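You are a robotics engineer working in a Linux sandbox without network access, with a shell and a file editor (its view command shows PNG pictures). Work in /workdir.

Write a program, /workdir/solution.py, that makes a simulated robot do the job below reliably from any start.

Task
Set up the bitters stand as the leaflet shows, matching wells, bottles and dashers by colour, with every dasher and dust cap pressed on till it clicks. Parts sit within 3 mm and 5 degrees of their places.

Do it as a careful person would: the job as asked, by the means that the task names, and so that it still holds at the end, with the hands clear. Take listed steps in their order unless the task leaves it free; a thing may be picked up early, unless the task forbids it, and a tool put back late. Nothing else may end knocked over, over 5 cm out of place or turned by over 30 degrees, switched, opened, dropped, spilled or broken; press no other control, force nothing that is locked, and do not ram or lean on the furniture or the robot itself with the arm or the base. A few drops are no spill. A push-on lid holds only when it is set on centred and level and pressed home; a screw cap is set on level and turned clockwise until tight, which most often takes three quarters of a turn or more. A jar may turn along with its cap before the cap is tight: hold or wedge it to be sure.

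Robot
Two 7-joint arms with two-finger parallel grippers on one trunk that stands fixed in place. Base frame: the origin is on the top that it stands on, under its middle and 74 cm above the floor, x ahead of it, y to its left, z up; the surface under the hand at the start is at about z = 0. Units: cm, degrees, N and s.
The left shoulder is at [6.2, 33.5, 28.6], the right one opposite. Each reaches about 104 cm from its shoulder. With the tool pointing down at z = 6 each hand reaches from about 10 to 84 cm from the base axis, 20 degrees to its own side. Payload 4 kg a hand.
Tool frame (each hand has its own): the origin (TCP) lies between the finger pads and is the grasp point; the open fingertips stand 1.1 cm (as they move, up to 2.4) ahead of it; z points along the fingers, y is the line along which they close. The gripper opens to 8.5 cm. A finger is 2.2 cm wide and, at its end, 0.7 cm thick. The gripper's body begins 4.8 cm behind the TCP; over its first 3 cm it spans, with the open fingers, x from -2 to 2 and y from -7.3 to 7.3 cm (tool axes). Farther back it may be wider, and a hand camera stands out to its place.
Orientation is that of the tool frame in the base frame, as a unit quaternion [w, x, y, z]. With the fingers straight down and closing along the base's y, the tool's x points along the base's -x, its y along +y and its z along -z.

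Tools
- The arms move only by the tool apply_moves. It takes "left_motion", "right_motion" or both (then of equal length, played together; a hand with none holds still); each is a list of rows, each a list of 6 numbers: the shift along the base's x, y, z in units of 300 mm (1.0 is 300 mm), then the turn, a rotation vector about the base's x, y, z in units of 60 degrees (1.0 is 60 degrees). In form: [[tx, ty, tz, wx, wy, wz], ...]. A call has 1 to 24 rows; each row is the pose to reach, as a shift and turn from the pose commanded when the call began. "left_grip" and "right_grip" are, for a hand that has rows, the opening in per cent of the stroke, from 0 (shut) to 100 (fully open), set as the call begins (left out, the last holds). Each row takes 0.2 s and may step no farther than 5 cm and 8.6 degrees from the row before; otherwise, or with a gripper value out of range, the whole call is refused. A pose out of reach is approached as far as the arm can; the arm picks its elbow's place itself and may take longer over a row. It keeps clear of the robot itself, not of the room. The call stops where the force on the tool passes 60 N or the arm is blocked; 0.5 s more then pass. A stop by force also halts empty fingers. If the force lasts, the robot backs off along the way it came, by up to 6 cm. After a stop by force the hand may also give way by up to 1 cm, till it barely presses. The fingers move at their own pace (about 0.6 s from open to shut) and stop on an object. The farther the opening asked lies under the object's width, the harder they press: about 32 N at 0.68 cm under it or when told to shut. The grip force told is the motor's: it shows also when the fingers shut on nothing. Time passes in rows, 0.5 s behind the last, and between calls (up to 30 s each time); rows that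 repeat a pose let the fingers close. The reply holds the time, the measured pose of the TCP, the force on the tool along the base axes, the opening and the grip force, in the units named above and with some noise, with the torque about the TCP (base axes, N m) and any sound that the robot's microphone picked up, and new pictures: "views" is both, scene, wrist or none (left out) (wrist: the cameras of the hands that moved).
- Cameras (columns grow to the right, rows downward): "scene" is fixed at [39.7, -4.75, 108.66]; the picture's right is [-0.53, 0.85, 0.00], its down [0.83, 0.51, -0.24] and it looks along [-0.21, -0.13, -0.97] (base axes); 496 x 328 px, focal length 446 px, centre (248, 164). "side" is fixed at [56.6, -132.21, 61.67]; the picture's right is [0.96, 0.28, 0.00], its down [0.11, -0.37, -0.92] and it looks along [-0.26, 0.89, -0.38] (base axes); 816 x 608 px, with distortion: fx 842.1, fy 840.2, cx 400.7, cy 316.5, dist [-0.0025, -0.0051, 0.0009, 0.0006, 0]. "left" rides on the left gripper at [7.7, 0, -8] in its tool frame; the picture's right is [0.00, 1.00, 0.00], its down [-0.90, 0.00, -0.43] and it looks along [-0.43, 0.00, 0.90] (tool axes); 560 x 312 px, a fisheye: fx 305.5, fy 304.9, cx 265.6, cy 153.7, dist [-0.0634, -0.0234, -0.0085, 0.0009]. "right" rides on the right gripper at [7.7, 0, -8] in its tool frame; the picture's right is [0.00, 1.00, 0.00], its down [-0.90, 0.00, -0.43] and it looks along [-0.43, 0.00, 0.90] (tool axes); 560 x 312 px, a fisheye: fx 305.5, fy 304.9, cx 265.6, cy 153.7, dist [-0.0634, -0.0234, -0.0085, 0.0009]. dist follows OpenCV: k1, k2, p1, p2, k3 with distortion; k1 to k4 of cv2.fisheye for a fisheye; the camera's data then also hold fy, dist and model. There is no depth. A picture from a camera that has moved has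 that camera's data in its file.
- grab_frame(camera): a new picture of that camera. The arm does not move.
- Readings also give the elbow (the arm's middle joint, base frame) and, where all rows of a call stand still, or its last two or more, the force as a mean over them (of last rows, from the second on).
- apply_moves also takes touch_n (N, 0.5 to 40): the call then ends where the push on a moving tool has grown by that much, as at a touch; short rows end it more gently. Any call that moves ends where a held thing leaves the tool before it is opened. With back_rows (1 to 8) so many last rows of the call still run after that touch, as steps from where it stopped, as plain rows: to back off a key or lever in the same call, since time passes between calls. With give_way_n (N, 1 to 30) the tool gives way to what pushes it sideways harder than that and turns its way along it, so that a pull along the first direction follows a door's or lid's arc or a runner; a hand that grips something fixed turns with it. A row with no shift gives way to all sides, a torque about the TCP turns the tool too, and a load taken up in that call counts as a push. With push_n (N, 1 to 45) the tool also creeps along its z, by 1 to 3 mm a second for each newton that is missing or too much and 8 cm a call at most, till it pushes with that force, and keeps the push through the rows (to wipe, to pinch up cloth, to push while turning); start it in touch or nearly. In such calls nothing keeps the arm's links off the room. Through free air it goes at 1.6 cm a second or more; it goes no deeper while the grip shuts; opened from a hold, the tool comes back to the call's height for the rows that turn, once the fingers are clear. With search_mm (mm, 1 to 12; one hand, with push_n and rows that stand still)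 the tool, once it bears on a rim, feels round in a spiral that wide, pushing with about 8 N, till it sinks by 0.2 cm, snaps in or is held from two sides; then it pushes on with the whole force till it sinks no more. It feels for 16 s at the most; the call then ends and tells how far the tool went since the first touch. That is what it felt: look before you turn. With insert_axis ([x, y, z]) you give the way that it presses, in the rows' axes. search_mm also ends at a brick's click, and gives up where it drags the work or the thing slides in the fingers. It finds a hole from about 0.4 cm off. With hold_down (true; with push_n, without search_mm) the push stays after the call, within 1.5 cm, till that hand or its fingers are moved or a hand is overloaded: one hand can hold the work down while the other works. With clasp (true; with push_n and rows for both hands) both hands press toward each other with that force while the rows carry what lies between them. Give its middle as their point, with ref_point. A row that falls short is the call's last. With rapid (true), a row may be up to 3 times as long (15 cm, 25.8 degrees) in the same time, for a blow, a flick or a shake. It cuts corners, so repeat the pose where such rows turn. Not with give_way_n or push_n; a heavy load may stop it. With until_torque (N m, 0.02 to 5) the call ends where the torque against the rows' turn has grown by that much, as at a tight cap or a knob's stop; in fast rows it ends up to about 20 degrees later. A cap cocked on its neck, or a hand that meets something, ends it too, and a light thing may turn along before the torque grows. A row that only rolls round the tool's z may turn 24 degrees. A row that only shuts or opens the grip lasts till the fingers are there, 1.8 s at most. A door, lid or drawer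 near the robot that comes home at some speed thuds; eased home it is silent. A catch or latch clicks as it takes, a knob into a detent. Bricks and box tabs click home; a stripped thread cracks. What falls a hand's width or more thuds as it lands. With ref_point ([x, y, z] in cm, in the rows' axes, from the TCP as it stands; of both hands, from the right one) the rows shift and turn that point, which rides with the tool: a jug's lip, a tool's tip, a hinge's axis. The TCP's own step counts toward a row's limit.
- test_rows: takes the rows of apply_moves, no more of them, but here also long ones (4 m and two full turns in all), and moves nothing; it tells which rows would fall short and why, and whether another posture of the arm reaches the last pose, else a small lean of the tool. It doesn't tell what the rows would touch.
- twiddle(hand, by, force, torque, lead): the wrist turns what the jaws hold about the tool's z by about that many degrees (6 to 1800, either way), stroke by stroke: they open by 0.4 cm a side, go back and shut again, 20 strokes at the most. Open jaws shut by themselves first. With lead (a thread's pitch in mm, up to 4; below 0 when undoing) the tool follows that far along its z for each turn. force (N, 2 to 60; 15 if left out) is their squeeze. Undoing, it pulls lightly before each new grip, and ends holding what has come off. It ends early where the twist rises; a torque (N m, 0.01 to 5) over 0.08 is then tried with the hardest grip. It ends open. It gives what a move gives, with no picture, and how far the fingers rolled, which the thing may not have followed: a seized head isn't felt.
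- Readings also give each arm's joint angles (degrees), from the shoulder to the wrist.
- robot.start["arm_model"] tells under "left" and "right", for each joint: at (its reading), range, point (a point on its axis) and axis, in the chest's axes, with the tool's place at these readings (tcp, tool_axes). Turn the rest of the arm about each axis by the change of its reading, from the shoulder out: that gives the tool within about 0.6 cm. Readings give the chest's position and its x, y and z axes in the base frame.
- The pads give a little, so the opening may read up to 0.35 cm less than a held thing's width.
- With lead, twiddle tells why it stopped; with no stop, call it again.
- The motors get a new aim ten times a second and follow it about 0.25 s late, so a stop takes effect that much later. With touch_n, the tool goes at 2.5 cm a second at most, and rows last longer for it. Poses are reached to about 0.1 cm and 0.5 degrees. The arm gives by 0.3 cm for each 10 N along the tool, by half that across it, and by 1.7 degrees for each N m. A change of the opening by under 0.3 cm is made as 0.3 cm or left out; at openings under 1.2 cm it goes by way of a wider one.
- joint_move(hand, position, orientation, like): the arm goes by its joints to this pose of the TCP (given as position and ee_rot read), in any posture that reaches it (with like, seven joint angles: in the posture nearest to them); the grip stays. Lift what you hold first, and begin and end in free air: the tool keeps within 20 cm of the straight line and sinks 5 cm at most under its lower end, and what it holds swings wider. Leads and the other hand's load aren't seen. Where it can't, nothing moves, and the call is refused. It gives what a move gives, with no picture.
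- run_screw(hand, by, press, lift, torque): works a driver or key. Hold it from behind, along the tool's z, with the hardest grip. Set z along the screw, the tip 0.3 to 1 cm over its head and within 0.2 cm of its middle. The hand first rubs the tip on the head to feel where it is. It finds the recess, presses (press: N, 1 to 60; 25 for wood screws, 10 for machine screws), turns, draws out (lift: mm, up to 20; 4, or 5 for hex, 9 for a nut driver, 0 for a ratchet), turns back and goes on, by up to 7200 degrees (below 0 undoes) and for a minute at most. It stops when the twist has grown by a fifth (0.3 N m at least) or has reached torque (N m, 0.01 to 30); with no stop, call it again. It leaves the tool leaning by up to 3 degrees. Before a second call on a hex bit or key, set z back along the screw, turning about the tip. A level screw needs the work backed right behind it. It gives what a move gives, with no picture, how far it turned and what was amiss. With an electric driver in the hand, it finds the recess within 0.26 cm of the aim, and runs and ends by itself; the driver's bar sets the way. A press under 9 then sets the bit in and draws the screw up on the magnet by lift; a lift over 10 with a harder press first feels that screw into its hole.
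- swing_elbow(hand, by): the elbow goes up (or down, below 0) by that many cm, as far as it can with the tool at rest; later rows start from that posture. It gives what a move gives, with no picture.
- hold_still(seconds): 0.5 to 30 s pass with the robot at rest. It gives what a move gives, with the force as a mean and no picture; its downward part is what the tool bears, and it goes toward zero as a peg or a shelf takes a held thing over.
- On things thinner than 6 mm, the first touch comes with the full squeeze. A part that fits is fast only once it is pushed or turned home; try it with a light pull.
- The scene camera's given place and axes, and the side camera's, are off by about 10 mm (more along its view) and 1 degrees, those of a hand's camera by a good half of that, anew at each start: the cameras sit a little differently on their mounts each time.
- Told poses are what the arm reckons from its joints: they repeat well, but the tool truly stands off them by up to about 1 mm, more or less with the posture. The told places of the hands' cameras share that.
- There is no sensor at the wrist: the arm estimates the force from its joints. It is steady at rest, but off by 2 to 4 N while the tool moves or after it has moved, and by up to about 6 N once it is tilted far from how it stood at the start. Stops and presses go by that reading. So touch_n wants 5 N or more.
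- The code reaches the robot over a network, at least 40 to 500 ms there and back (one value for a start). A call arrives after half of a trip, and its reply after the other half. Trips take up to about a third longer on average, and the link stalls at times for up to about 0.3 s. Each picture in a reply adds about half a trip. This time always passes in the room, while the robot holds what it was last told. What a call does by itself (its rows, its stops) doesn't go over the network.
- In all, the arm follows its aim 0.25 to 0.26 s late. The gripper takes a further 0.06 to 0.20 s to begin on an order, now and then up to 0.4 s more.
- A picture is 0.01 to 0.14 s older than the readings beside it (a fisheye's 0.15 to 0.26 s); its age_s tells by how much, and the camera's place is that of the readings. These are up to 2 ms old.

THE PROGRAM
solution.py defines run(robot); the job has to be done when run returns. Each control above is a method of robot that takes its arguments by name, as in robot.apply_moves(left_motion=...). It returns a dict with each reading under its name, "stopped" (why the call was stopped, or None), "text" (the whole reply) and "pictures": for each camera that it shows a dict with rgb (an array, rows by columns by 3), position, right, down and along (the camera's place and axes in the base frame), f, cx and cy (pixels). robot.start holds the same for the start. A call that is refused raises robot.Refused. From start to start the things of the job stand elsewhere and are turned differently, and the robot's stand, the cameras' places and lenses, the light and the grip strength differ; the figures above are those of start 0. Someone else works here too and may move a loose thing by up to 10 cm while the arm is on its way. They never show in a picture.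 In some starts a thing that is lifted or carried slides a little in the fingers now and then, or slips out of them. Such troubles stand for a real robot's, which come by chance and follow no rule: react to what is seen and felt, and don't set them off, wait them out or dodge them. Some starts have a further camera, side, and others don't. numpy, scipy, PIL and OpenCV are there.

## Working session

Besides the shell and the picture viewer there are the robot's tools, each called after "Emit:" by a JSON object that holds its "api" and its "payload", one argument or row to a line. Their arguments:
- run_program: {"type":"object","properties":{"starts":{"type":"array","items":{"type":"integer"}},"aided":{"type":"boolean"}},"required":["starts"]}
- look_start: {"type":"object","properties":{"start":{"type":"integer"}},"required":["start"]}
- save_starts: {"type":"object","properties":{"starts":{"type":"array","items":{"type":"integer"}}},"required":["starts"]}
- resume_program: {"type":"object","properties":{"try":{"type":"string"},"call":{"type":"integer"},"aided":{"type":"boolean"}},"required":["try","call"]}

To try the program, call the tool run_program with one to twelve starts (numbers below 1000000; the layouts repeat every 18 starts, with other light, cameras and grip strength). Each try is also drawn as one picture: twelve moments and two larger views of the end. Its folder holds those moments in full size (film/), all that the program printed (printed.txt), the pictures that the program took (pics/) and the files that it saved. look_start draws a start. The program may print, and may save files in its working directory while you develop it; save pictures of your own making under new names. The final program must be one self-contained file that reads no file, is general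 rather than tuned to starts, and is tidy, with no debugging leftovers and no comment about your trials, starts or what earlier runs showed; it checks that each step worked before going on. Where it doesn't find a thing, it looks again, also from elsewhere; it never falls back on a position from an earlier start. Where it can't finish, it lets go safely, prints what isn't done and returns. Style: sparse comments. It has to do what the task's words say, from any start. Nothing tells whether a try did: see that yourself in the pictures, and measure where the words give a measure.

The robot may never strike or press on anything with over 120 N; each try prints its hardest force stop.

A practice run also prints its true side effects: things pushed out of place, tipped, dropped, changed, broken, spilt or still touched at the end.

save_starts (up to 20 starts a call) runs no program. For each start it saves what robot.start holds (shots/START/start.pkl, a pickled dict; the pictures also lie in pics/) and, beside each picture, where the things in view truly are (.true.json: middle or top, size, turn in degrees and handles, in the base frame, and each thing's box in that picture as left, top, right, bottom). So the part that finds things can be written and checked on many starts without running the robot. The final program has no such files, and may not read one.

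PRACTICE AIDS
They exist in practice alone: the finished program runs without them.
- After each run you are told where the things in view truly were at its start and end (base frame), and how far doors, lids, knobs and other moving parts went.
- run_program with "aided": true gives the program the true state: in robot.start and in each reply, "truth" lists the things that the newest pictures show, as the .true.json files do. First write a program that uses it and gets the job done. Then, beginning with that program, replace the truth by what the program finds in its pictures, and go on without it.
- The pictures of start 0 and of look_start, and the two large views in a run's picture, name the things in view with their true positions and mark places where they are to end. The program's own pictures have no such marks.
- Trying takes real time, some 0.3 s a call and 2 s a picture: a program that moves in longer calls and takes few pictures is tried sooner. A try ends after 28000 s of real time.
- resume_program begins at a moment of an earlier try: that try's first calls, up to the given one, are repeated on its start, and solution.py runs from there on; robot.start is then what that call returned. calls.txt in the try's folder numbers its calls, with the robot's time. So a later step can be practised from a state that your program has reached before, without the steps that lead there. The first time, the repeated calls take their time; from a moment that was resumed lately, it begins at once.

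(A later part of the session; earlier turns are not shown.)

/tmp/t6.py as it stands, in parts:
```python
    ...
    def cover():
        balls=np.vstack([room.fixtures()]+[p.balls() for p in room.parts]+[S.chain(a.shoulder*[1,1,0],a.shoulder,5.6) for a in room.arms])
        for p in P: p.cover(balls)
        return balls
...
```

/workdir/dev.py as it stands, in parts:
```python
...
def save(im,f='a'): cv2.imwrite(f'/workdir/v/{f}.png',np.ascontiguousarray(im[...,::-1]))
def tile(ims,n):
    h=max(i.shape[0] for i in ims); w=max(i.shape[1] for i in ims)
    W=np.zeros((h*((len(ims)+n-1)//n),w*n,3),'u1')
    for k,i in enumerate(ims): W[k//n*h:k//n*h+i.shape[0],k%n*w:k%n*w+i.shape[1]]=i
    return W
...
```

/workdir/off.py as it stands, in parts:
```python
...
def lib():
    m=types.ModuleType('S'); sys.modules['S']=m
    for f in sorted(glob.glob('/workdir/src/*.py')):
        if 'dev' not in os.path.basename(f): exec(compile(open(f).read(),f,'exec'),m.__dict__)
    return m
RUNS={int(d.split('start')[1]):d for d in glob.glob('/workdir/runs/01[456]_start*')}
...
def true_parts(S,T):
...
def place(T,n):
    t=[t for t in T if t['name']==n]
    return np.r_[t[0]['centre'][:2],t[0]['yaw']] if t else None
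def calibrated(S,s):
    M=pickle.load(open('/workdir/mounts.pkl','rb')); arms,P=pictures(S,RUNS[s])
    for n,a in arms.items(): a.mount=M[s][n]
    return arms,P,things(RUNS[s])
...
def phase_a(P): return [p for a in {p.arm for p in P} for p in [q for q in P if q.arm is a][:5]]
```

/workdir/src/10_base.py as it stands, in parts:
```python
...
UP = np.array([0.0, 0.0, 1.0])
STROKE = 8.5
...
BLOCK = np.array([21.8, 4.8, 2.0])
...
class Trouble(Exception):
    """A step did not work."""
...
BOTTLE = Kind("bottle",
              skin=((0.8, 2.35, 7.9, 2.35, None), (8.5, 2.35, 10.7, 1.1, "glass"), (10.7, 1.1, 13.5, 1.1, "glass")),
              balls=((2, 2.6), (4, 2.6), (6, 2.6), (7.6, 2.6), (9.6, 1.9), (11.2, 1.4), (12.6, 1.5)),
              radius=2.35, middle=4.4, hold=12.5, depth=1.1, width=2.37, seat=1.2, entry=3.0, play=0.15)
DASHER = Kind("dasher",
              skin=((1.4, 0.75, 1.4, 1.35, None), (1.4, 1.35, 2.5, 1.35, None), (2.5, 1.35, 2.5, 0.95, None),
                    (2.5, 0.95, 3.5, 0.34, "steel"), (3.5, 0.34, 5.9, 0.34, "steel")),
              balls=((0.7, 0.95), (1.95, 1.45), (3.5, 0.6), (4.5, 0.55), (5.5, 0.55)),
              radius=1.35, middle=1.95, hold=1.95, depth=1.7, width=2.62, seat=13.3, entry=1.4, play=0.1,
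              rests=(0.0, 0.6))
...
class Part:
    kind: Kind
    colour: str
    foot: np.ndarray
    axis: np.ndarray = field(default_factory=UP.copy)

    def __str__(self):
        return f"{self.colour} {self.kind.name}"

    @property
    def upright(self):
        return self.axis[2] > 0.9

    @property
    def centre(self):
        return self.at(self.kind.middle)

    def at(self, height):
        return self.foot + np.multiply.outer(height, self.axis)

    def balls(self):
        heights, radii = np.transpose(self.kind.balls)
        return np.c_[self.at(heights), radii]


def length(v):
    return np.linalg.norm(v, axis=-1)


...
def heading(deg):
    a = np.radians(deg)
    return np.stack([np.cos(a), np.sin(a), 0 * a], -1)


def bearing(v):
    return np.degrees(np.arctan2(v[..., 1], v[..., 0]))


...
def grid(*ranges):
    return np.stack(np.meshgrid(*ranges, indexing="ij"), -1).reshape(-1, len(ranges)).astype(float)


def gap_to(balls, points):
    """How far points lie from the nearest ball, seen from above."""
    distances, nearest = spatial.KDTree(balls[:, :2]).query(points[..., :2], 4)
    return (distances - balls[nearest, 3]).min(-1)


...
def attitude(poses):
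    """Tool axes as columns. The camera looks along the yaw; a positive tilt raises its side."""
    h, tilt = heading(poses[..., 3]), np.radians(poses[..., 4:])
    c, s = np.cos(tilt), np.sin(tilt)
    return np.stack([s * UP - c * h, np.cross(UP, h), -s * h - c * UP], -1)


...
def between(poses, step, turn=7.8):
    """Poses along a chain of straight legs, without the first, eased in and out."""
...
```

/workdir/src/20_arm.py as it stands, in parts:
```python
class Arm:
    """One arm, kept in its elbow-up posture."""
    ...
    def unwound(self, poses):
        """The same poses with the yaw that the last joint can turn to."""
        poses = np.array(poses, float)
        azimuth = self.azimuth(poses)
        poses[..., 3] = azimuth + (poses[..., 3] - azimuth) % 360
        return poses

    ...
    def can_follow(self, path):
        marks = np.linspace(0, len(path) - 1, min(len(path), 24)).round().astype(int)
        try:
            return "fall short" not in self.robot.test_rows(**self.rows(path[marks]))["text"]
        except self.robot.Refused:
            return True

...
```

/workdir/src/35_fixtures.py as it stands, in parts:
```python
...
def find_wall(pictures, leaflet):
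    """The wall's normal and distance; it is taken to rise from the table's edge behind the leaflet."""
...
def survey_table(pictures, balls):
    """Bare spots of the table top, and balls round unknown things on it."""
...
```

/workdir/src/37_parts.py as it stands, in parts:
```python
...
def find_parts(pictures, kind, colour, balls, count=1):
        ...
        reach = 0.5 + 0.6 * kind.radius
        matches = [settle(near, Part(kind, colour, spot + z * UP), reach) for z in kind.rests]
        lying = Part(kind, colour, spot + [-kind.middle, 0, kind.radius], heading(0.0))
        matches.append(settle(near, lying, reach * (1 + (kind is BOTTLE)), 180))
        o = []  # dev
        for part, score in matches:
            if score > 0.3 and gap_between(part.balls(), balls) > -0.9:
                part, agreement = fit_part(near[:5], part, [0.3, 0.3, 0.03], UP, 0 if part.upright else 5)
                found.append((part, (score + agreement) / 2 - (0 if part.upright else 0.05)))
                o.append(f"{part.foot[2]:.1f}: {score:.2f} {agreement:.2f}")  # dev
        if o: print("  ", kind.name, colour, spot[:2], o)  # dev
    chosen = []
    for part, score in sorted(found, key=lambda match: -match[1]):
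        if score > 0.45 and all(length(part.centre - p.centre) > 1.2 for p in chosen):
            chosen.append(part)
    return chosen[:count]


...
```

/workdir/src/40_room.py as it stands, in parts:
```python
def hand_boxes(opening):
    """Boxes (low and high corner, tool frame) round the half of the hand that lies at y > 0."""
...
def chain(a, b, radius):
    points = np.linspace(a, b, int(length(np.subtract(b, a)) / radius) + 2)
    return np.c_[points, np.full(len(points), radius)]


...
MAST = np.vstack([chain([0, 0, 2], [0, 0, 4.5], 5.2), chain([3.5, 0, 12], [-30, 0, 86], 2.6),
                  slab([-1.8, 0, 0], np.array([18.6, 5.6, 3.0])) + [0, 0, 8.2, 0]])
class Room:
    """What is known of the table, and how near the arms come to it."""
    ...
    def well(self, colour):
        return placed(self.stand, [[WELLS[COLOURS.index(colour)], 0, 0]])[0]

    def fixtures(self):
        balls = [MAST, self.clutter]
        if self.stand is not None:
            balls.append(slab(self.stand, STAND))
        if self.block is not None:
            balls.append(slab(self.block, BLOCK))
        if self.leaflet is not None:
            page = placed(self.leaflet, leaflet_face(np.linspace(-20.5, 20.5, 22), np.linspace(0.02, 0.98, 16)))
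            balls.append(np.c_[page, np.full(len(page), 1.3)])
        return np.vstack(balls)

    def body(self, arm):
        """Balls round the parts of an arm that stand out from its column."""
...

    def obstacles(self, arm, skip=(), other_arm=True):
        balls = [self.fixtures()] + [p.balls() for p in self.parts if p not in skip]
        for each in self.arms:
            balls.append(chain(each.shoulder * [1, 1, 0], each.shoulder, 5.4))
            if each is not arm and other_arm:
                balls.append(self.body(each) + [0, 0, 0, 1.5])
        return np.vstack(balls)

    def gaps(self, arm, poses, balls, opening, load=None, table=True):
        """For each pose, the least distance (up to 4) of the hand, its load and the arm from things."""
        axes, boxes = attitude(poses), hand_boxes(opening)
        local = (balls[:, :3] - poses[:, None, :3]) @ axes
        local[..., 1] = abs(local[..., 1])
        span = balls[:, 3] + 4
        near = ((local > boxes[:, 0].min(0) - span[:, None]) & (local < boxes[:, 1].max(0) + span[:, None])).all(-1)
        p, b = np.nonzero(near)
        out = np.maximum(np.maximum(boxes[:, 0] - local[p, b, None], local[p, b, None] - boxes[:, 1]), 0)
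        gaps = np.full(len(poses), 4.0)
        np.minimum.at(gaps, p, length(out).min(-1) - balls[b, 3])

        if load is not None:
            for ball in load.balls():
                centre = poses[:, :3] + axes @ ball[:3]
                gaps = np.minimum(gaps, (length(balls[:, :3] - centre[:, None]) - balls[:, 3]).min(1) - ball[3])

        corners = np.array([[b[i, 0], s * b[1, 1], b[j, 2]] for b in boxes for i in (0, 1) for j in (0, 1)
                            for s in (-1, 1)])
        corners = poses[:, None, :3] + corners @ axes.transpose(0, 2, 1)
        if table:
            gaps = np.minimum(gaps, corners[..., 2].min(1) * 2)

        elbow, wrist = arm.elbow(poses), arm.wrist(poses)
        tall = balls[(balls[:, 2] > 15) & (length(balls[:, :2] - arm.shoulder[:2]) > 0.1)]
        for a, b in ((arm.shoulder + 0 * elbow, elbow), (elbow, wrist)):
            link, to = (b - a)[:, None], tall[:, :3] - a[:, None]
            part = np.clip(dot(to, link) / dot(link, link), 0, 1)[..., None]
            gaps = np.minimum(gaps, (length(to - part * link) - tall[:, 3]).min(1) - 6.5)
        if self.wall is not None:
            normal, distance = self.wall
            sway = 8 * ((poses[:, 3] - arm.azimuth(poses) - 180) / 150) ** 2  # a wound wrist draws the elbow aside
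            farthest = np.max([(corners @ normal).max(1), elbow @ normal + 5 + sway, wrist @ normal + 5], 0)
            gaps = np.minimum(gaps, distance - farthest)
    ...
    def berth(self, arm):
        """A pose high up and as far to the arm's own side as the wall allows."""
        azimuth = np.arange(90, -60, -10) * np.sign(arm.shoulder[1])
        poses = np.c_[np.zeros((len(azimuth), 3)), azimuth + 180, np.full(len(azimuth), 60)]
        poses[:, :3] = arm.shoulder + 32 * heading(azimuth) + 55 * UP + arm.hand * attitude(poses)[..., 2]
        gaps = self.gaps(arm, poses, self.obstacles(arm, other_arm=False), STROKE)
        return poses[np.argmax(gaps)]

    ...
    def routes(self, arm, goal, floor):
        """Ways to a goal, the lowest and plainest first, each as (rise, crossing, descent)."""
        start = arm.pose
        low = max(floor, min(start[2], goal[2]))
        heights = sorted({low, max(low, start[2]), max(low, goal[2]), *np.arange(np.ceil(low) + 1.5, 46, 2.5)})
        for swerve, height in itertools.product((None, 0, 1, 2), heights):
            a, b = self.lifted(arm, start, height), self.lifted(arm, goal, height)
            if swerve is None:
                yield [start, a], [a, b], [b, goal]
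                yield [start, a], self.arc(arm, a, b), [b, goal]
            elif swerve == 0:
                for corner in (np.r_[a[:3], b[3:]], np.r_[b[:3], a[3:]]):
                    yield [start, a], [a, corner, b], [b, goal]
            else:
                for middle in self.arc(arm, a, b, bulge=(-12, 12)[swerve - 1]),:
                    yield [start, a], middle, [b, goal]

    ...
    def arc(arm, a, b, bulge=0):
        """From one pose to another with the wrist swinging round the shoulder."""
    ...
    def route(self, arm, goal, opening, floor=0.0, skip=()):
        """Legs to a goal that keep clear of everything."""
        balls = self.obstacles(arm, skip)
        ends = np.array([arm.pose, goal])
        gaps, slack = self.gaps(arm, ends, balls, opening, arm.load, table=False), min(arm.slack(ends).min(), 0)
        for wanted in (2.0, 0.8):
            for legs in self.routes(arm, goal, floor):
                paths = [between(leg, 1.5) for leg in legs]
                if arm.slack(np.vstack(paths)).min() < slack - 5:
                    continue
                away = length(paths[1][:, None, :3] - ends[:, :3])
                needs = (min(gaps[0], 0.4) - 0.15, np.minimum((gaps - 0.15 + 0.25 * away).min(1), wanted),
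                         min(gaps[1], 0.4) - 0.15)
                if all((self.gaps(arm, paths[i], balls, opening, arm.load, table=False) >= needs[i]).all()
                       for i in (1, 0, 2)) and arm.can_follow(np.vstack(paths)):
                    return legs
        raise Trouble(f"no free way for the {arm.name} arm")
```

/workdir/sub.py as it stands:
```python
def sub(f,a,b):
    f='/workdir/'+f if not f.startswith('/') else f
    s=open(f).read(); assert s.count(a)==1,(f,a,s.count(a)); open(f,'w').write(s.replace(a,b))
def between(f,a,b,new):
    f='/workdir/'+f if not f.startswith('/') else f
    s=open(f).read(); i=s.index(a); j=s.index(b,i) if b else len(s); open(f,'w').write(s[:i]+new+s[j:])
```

```bash
cd /workdir && python3 - <<'E'
from sub import *
f='src/37_parts.py'
sub(f,'(score + agreement) / 2 - (0 if','np.sqrt(score * agreement) - (0 if')
sub(f,'if score > 0.45 and all','if score > (0.35 if kind is BOTTLE else 0.55) and all')
f='src/40_room.py'
sub(f,'''        return np.vstack(balls)

    def body''','''        balls += [chain(arm.shoulder * [1, 1, 0], arm.shoulder, 5.5) for arm in self.arms]
        return np.vstack(balls)

    def veil(self, pictures, skip=(), load=True):
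        """Tell pictures what blocks their view; gives those things' balls."""
        balls = np.vstack([self.fixtures(clutter=False)] + [p.balls() for p in self.parts if p not in skip])
        for picture in pictures:
            picture.cover(np.vstack([balls, picture.load]) if load else balls)
        return balls

    def body''')
sub(f,'''    def fixtures(self):
        balls = [MAST, self.clutter]''','''    def fixtures(self, clutter=True, block=True):
        balls = [MAST, self.clutter] if clutter else [MAST]''')
sub(f,'if self.block is not None:','if self.block is not None and block:')
between(f,'    def obstacles','    def gaps','''    def obstacles(self, arm=None, skip=()):
        """Balls round all but the skipped parts; for an arm, round the other arm too."""
        balls = [self.fixtures(block=not any(p.in_block for p in skip))]
        balls += [p.balls() for p in self.parts if p not in skip]
        balls += [self.body(other) + [0, 0, 0, 1.5] for other in self.arms if arm and other is not arm]
        return np.vstack(balls)

''')
sub(f,'''        axes, boxes = attitude(poses), hand_boxes(opening)
        local =''','''        axes, boxes = attitude(poses), hand_boxes(opening)
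        tall = balls[(balls[:, 2] > 15) & (length(balls[:, :2] - arm.shoulder[:2]) > 0.1)]
        balls = balls[spatial.KDTree(poses[:, :3]).query(balls[:, :3])[0] < np.where(balls[:, 2] > 8, 46, 30)]
        local =''')
sub(f,'''        tall = balls[(balls[:, 2] > 15) & (length(balls[:, :2] - arm.shoulder[:2]) > 0.1)]
        for a, b''','''        for a, b''')
sub(f,'''(length(balls[:, :3] - centre[:, None]) - balls[:, 3]).min(1) - ball[3])''','''(length(balls[:, :3] - centre[:, None]) - balls[:, 3]).min(1, initial=9) - ball[3])''')
sub(f,'''        if table:
            gaps = np.minimum(gaps, corners[..., 2].min(1) * 2)
''','''        gaps = np.minimum(gaps, corners[:, 4:, 2].min(1))
''')
sub(f,'load=None, table=True):','load=None):')
sub(f,'''        corners = np.array([[b[i, 0], s * b[1, 1], b[j, 2]] for b in boxes for i in (0, 1) for j in (0, 1)
                            for s in (-1, 1)])
''','''        corners = np.vstack([grid(b[:, 0], [-b[1, 1], b[1, 1]], b[:, 2]) for b in boxes[1:]])
''')
sub(f,'corners[:, 4:, 2].min(1))','corners[..., 2].min(1))')
sub(f,'''        poses[:, :3] = arm.shoulder + 32 * heading(azimuth) + 55 * UP + arm.hand * attitude(poses)[..., 2]
        gaps = self.gaps(arm, poses, self.obstacles(arm, other_arm=False), STROKE)''','''        poses[:, :3] = arm.shoulder + 36 * heading(azimuth) + 54 * UP + arm.hand * attitude(poses)[..., 2]
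        gaps = self.gaps(arm, poses, self.obstacles(), STROKE)''')
sub(f,'low = max(floor, min(start[2], goal[2]))','low = max(floor, goal[2] if arm.load else min(start[2], goal[2]))')
sub(f,'''                for middle in self.arc(arm, a, b, bulge=(-12, 12)[swerve - 1]),:
                    yield [start, a], middle, [b, goal]''','''                yield [start, a], self.arc(arm, a, b, swerve), [b, goal]''')
sub(f,'(None, 0, 1, 2)','(None, 0, -12, 12)')
between(f,'        gaps, slack = self.gaps(arm, ends',None,'''        gaps, slack = self.gaps(arm, ends, balls, opening, arm.load), min(arm.slack(ends).min(), 0)

        def free(legs, wanted):
            paths = [between(leg, 1.5) for leg in legs]
            away = length(paths[1][:, None, :3] - ends[:, :3])
            needs = (min(gaps[0], 0.4) - 0.25, np.minimum((gaps - 0.15 + 0.25 * away).min(1), wanted),
                     min(gaps[1], 0.4) - 0.15)
            return arm.slack(np.vstack(paths)).min() > slack - 4 and all(
                (self.gaps(arm, paths[i], balls, opening, arm.load) >= needs[i]).all() for i in (1, 0, 2))

        ways = (legs for wanted in (2.0, 0.8) for legs in self.routes(arm, goal, floor) if free(legs, wanted))
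        for legs in itertools.islice(ways, 8):
            if arm.can_follow(np.vstack([between(leg, 3.0) for leg in legs])):
                return legs
        raise Trouble(f"no free way for the {arm.name} arm")
''')
sub('src/10_base.py','''    @property
    def centre(self):''','''    @property
    def in_block(self):
        return self.kind is DASHER and self.upright and 0.3 < self.foot[2] < 1.0

    @property
    def centre(self):''')
E
cat > src/50_plans.py <<'E'
def grasp_poses(part, poses):
    """Poses with the given yaws and tilts at which the pads take a part, the fingertips just clear of the ground."""
    poses = np.array(poses, float)
    poses[..., :3] = part.at(part.kind.hold) - part.kind.depth * attitude(poses)[..., 2]
    tilt = np.radians(poses[..., 4])
    lowest = poses[..., 2] - 2.4 * np.cos(tilt) - 1.1 * abs(np.sin(tilt))
    raised = np.maximum(BLOCK[2] * part.in_block + 0.2 - lowest, 0)
    poses[..., 2] += raised
    return poses, raised


def drawn_back(poses):
    """Where the approach to a grasp begins, along the tool's axis."""
    back = np.maximum(19.5 - poses[..., 2:3], 7) * attitude(poses)[..., 2]
    return np.concatenate([poses[..., :3] - back, poses[..., 3:]], -1)


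def in_hand(part, tcp, axes):
    return replace(part, foot=(part.foot - tcp) @ axes, axis=part.axis @ axes)


def upright_tilt(load):
    return np.degrees(np.arctan2(load.axis[0], -load.axis[2]))


def set_poses(load, spot, yaws, lying=False):
    """Poses at which a load stands with its foot on a spot, or lies there."""
    tilt = upright_tilt(load)
    poses = grid([0], [0], [0], np.atleast_1d(yaws), [tilt - 90 * np.sign(tilt) * lying])
    poses[:, :3] = (spot + load.kind.radius * UP - attitude(poses) @ load.centre if lying
                    else spot - attitude(poses) @ load.foot)
    return poses


@dataclass
class Grasp:
    arm: Arm
    pose: np.ndarray
    opening: float
    load: Part
    merit: float


class Planner:
    """Chooses how to take parts and where to put them."""

    def __init__(self, room):
        self.room = room

    def merits(self, arm, paths, balls, opening):
        """How good it is to move along each path, of which the first pose is the working one; below 0: not at all."""
        slack = arm.slack(paths).min(1)
        merits = np.full(len(paths), -1.0)
        for i in np.flatnonzero(slack > 0):
            gap = self.room.gaps(arm, paths[i], balls, opening).min()
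            if gap > 0.25:
                merits[i] = 2 + min(gap, 2) + min(slack[i] / 15, 1) - abs(paths[i, 0, 3] - arm.pose[3]) / 1000
        return merits

    def grasps(self, arm, part):
        """The ways in which an arm can take a part, the best first."""
        if part.upright:
            tries = grid([0], [0], [0], np.arange(0, 360, 15), np.arange(-30, 31, 15))
        else:
            tries = grid([0], [0], [0], bearing(part.axis) + [0, 180], np.arange(-60, 61, 15))
        poses, raised = grasp_poses(part, tries)
        poses = arm.unwound(poses[raised < 0.7])
        shares = np.array([0, 0.1, 0.2, 0.35, 0.5, 0.75, 1])[:, None]
        paths = poses[:, None] + shares * (drawn_back(poses) - poses)[:, None]
        paths = np.hstack([paths, poses[:, None] + np.outer([3, 6], [0, 0, 1, 0, 0])])
        balls, grasps = self.room.obstacles(skip=[part]), []
        for spare in (2.2, 1.2):
            opening = part.kind.width + spare
            for pose, merit in zip(poses, self.merits(arm, paths, balls, opening)):
                if merit > 0:
                    load = in_hand(part, pose[:3], attitude(pose))
                    lean = abs(upright_tilt(load)) if part.upright else abs(pose[4]) / 3
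                    grasps.append(Grasp(arm, pose, opening, load, merit + 0.3 * spare - lean / 30))
        return sorted(grasps, key=lambda grasp: -grasp.merit)

    def placing(self, arm, load, spot, skip=(), rise=9.0, lying=False):
        """The poses, best first, at which an arm can put a load on a spot, and their merits."""
        poses = arm.unwound(set_poses(load, spot, np.arange(0, 360, 15), lying))
        paths = poses[:, None] + np.outer(np.linspace(0, rise, 4), [0, 0, 1, 0, 0])
        merits = self.merits(arm, paths, self.room.obstacles(skip=skip), load.kind.width + 1.6)
        order = np.argsort(-merits)[:(merits > 0).sum()]
        return poses[order], merits[order]

    def fittings(self, part, seat, under, busy):
        """Grasps with which a part can be brought to its seat, the best first."""
        found = []
        for arm in self.room.arms if part.upright else ():
            ends = {}
            for grasp in self.grasps(arm, part):
                if grasp.pose[4] not in ends:
                    ends[grasp.pose[4]] = self.placing(arm, grasp.load, seat, [part, *under])[1].max(initial=-1)
                if ends[grasp.pose[4]] > 0:
                    found.append(replace(grasp, merit=grasp.merit + ends[grasp.pose[4]] / 2 + 0.6 * (arm is busy)))
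        return sorted(found, key=lambda grasp: -grasp.merit)

    def free_spots(self, near, skip=()):
        """Spots of the table with much room round them, the best first."""
        spots = self.room.bare
        clear = gap_to(self.room.obstacles(skip=skip), spots)
        merits = np.minimum(clear, 10) - 0.12 * length(spots[:, :2] - near[:2])
        chosen = []
        for i in np.argsort(-merits):
            if clear[i] > 4 and all(length(spots[i] - other) > 7 for other in chosen):
                chosen.append(spots[i])
                yield spots[i]

    def shift(self, part, wanted):
        """A grasp, a spot and a pose that bring a part to where it is as wanted, or at least can be stood up."""
        grasps = sorted((grasp for arm in self.room.arms for grasp in self.grasps(arm, part)),
                        key=lambda grasp: -grasp.merit)
        kinds = list({(g.arm, g.pose[4], round(upright_tilt(g.load))): g for g in reversed(grasps)}.values())
        kinds.sort(key=lambda grasp: -grasp.merit)
        spots = list(itertools.islice(self.free_spots(part.centre, [part]), 12))
        for spot in spots:
            ways = [g for g in kinds if abs(upright_tilt(g.load)) < 62
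                    and len(self.placing(g.arm, g.load, spot, [part])[0])]
            if ways and self.suppose(part, replace(part, foot=spot, axis=UP), wanted):
                yield from ((grasp, spot, None) for grasp in ways)
        for spot, grasp in itertools.product(spots[:5], [] if part.upright else kinds[:3]):
            for pose in self.placing(grasp.arm, grasp.load, spot, [part], lying=True)[0][::2]:
                axes = attitude(pose)
                laid = replace(part, foot=pose[:3] + axes @ grasp.load.foot, axis=axes @ grasp.load.axis)
                if self.suppose(part, laid, self.can_stand_up):
                    yield grasp, spot, pose[3]

    def can_stand_up(self, part):
        return any(abs(upright_tilt(grasp.load)) < 50 and grasp.merit > 3.2
                   for arm in self.room.arms for grasp in self.grasps(arm, part))

    def suppose(self, part, moved, test):
        """What a test says of a part if it were moved."""
        parts = self.room.parts
        self.room.parts = [moved if p is part else p for p in parts]
        try:
            return test(moved)
        finally:
            self.room.parts = parts
E
cat > /tmp/t11.py <<'E'
import sys; sys.path.insert(0,'/workdir')
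from off import *
import io,contextlib
S=lib()
class R: pass
def scene(s):
    fake,P,T=calibrated(S,s)
    r=R(); r.start=pickle.load(open(f'shots/{s%18}/start.pkl','rb')); arms=[S.Arm(r,n) for n in('left','right')]
    room=S.Room(arms); room.stand=place(T,'bitters stand'); room.leaflet=place(T,'leaflet'); room.block=place(T,'drying block'); room.parts=true_parts(S,T)
    if s in (25,28):
        for q in room.parts:
            if not q.upright: q.foot,q.axis=q.at(5.9),-q.axis
    balls=room.veil(P); room.wall=S.find_wall(phase_a(P),room.leaflet); room.bare,room.clutter=S.survey_table(P,balls)
    return room,arms
if __name__=='__main__':
  for s in [int(a) for a in sys.argv[1:]] or sorted(RUNS):
    room,arms=scene(s); pl=S.Planner(room); t0=time.time(); out=[]; busy=arms[1]; home={}
    for kind in (S.BOTTLE,S.DASHER,S.CAP):
        for c in S.COLOURS:
            part=[p for p in room.parts if p.kind is kind and p.colour in (c,'black') and p not in home.values()][0]
            seat=room.well(c)+kind.seat*S.UP; under=[p for (k,cc),p in home.items() if cc==c]
            for _ in range(3):
                g=pl.fittings(part,seat,under,busy)
                if g: break
                w=next(pl.shift(part,lambda p:pl.fittings(p,seat,under,busy)),None)
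                if w is None: out.append(f'STUCK {part} {part.foot.round()}'); break
                gr,spot,yaw=w; out.append(f'[{gr.arm.name[0]}{gr.pose[4]:.0f}>{S.upright_tilt(gr.load):.0f} {spot[:2].round().astype(int)} {"lie" if yaw else ""}]')
                if yaw is None: part.foot,part.axis=spot,S.UP
                else:
                    pose=S.set_poses(gr.load,spot,yaw,True)[0]; ax=S.attitude(pose); part.foot,part.axis=pose[:3]+ax@gr.load.foot,ax@gr.load.axis
            if g: g=g[0]; busy=g.arm; out.append(f'{g.arm.name[0]}{g.pose[4]:.0f}/{g.merit:.1f}')
            part.foot,part.axis=seat,S.UP; home[kind,c]=part
    print(s,'t%.0f'%(time.time()-t0),len(room.clutter),' '.join(out))
E
(timeout 570 python3 /tmp/t11.py 18 19 20 21 22 23 24 25 26 > /tmp/o1 2>&1 &  timeout 570 python3 /tmp/t11.py 27 28 29 30 31 32 33 34 35 > /tmp/o2 2>&1; wait); cat /tmp/o1 /tmp/o2 | cut -c1-260
```

```text
18 t6 80 l0/7.8 r0/8.0 r0/8.6 r0/7.9 l0/7.2 l0/8.8 r15/7.6 r-15/8.0 r0/8.4 r0/8.3 r15/8.1 r0/8.5
19 t6 68 r0/8.6 r-15/8.1 r0/8.6 r0/8.6 l0/8.0 l-15/8.2 l-15/8.0 l0/8.7 l-15/8.2 l-15/8.2 l-15/8.3 l0/8.8
20 t9 78 r0/8.6 r0/8.4 r0/8.6 r0/8.6 l-15/7.5 l0/8.7 l-30/6.6 l0/8.7 l0/8.5 l-15/8.2 r-15/6.9 r-15/8.1
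21 t8 82 r0/8.8 r15/8.2 r-30/7.1 r0/8.4 l0/7.2 l0/8.7 [r-30>60 [ 43 -47] ] r0/7.7 l0/8.1 l0/8.4 r15/7.6 r-30/7.3 r-15/8.1
22 t7 80 r0/8.8 r0/8.7 r30/7.7 r0/8.7 l0/8.2 l15/7.6 l0/8.3 l0/8.6 l0/8.3 l0/7.1 l0/8.8 l15/8.1
23 t7 80 r-15/7.6 l15/7.5 l-30/7.6 l15/8.2 l0/8.8 l0/8.7 l0/8.7 l-15/8.2 l0/8.3 l0/8.8 l0/8.8 l-15/8.3
24 t6 238 r0/8.5 l0/8.1 l-30/7.1 l15/8.2 l0/8.4 l-15/8.0 l0/8.7 l-30/5.9 l-15/8.2 l0/8.1 l0/8.8 l0/7.6
25 t8 96 r0/8.8 r15/8.0 r15/8.2 r0/8.3 l0/8.2 l0/8.4 [l-15>-105 [  1 -15] lie] [r-30>60 [18  4] ] l-15/8.2 l0/8.7 r-15/7.1 l0/7.4 l-15/8.3 l0/8.6
26 t7 82 r0/8.8 r-15/8.2 r-15/7.8 r15/8.2 l0/7.9 l0/8.6 [r-30>60 [ 43 -48] ] r0/7.6 l0/8.1 r-15/6.4 r-15/8.1 r15/8.2 r-15/8.1
27 t6 76 r-30/7.7 l15/7.6 l-15/7.9 l-30/7.7 l-15/7.8 r0/8.1 r0/8.3 r15/8.2 r0/8.3 l0/8.2 l-15/8.2 l0/8.4
28 t7 20 r15/8.2 r-15/8.2 l0/8.2 l0/8.8 l0/8.6 l15/8.2 l-15/8.3 [r-30>60 [ 43 -18] ] l0/8.8 l15/7.4 l-15/8.2 l0/8.3 l-15/8.2
29 t5 74 r0/8.6 r0/8.6 r-15/8.0 l0/8.1 l0/8.8 l-15/7.7 l30/7.6 l0/8.3 l-15/8.3 l15/8.2 l-15/7.8 r-15/7.5
30 t6 494 r0/8.7 r0/8.5 r0/8.5 r0/8.3 STUCK red dasher [ 23. -33.   1.] [l0>-90 [ 21 -11] lie] [r-45>45 [21  3] ] r0/8.3 r-15/7.8 l-15/7.3 l-30/7.5 r15/7.4 r-15/7.7 r-15/8.0
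31 t6 82 r0/8.6 r30/7.7 r-15/8.0 r0/8.7 l0/8.1 l-15/7.2 l15/8.2 l0/8.7 l0/8.8 l0/8.8 l0/8.7 l0/8.5
32 t6 252 r0/8.8 r30/7.6 r30/7.6 r-15/8.1 l0/8.1 l-30/7.2 [l-15>-105 [ 26 -27] lie] [r-30>60 [ 44 -27] ] l-15/8.2 l-15/8.2 l0/8.8 l0/8.6 l-15/8.2 l-15/8.2
33 t5 82 r0/8.6 r0/8.6 r-30/7.3 r0/8.6 l-15/5.5 l0/8.7 l0/8.6 l0/8.7 l0/8.3 l-15/8.2 l0/8.4 r15/7.6
34 t6 68 r-15/8.2 r0/8.7 r15/7.8 r0/8.7 r-15/8.0 r0/8.4 l-30/6.9 l-30/7.6 l0/8.4 l-15/8.2 l0/8.7 r0/8.0
35 t5 2 l0/8.2 l15/8.3 l0/8.8 l0/8.3 l30/7.0 STUCK green dasher [51. -6.  1.] l15/7.9 STUCK purple dasher [56. -6.  1.] l-15/7.8 l-30/7.5 l15/7.6 l15/8.1
```

```bash
cd /workdir && cat > /tmp/t12.py <<'E'
import sys; sys.path.insert(0,'/tmp')
from t11 import *
ims=[]
def draw(room,k=3.4):
    im=np.full((int(100*k),int(140*k),3),255,'u1'); P=lambda p:(int((70-p[1])*k),int((90-p[0])*k))
    for p in room.bare: cv2.circle(im,P(p),1,(150,255,150),-1)
    for b in room.fixtures(clutter=False):
        if b[2]<30: cv2.circle(im,P(b),int(b[3]*k),(120,120,120),-1)
    for b in room.clutter: cv2.circle(im,P(b),int(b[3]*k),(255,0,0),1)
    for p in room.parts:
        for b in p.balls(): cv2.circle(im,P(b),int(b[3]*k),(0,0,255),1)
    return im
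for s in (30,35,24):
    room,arms=scene(s); pl=S.Planner(room); ims.append(draw(room))
    for part in room.parts:
        if part.upright: continue
        for a in arms:
            tries=S.grid([0],[0],[0],S.bearing(part.axis)+[0,180],np.arange(-60,61,15)); poses,raised=S.grasp_poses(part,tries); poses=a.unwound(poses)
            print(s,part,a.name,S.bearing(part.axis).round(),'\n gap',room.gaps(a,poses,room.obstacles(skip=[part]),3.8).round(1),'\n slack',a.slack(poses).round(),len(pl.grasps(a,part)))
save(tile(ims,3))
E
python3 /tmp/t12.py
```

```text
30 red dasher left -2.0 
 gap [-5.5 -7.5 -9.2 -0.8  1.  -0.2 -0.6 -1.1 -5.7 -5.7 -1.1 -0.6 -0.2  1.  -0.8 -9.2 -7.5 -5.5] 
 slack [ 13.  23.  23.  18.  10.  -2. -16. -31. -45. -45. -31. -16.  -2.  10.  18.  23.  23.  13.] 0
30 red dasher right -2.0 
 gap [ -5.5  -5.5 -72.6  -0.1   1.   -0.2  -0.6  -1.1  -5.7  -5.7  -1.1  -0.6  -0.2   1.    1.1 -63.3  -5.5  -5.5] 
 slack [ -97.  -98.  -96. -104. -105.  -19.  -20.  -20.  -20.   35.   43.   26.    4. -105. -104.  -96.  -98.  -97.] 0
30 green dasher left 30.0 
 gap [ -8.3 -10.9  -4.7   1.2   1.7   0.9  -0.   -0.8  -4.2  -4.2  -0.9  -0.1   0.9   1.7   2.   -4.7 -10.9  -8.3] 
 slack [ 5. 19. 31. 42. 34. 33. 39. 27. 18. 18. 27. 39. 33. 34. 42. 31. 19.  5.] 12
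30 green dasher right 30.0 
 gap [-5.5 -5.5 -3.2  1.2  1.7  0.9 -0.  -0.8 -4.2 -4.2 -0.9 -0.1  0.9  1.7  2.  -3.2 -5.5 -5.5] 
 slack [ -97.  -78. -102. -104.  -18.  -19.  -20.  -20.  -20.   27.   44.   32.   12.  -12. -104. -102.  -27.  -97.] 2
35 green dasher left 92.0 
 gap [-2.6  0.1  0.1  0.1 -0.1 -0.3 -0.4 -0.4 -5.2 -5.2 -0.9 -0.4 -0.3 -0.1  0.1  0.1  0.1  0. ] 
 slack [-36. -16.   6.  30.  33.  17.  13. -11. -20. -20. -11.  13.  17.  28.  18.   6. -16. -36.] 0
35 green dasher right 92.0 
 gap [-2.6  0.1  0.1  0.1 -0.1 -0.3 -0.4 -0.4 -5.2 -5.2 -0.9 -0.4 -0.3 -0.1  0.1  0.1  0.1  0. ] 
 slack [ -6.   1.  18.  16.  27.  24.  17.  11. -13. -13.  11.  31.  43.  27.  16.  18.   1.  -6.] 0
35 purple dasher left 89.0 
 gap [-2.6 -0.5 -0.7 -0.6 -0.6 -0.7 -0.7 -0.7 -4.8 -4.8 -0.9 -0.7 -0.7 -0.6 -0.6 -0.7 -0.5 -0.5] 
 slack [-46. -27.  -7.  14.  35.  26.  21.   3.  -9.  -9.   3.  21.  26.  34.  14.  -7. -27. -46.] 0
35 purple dasher right 89.0 
 gap [-2.6 -0.5 -0.7 -0.6 -0.6 -0.7 -0.7 -0.7 -4.8 -4.8 -0.9 -0.7 -0.7 -0.6 -0.6 -0.7 -0.5 -0.5] 
 slack [ -5.   5.  21.  22.  33.  26.  13.  -6. -24. -24.  -6.  13.  33.  33.  22.  21.   5.  -5.] 0
```

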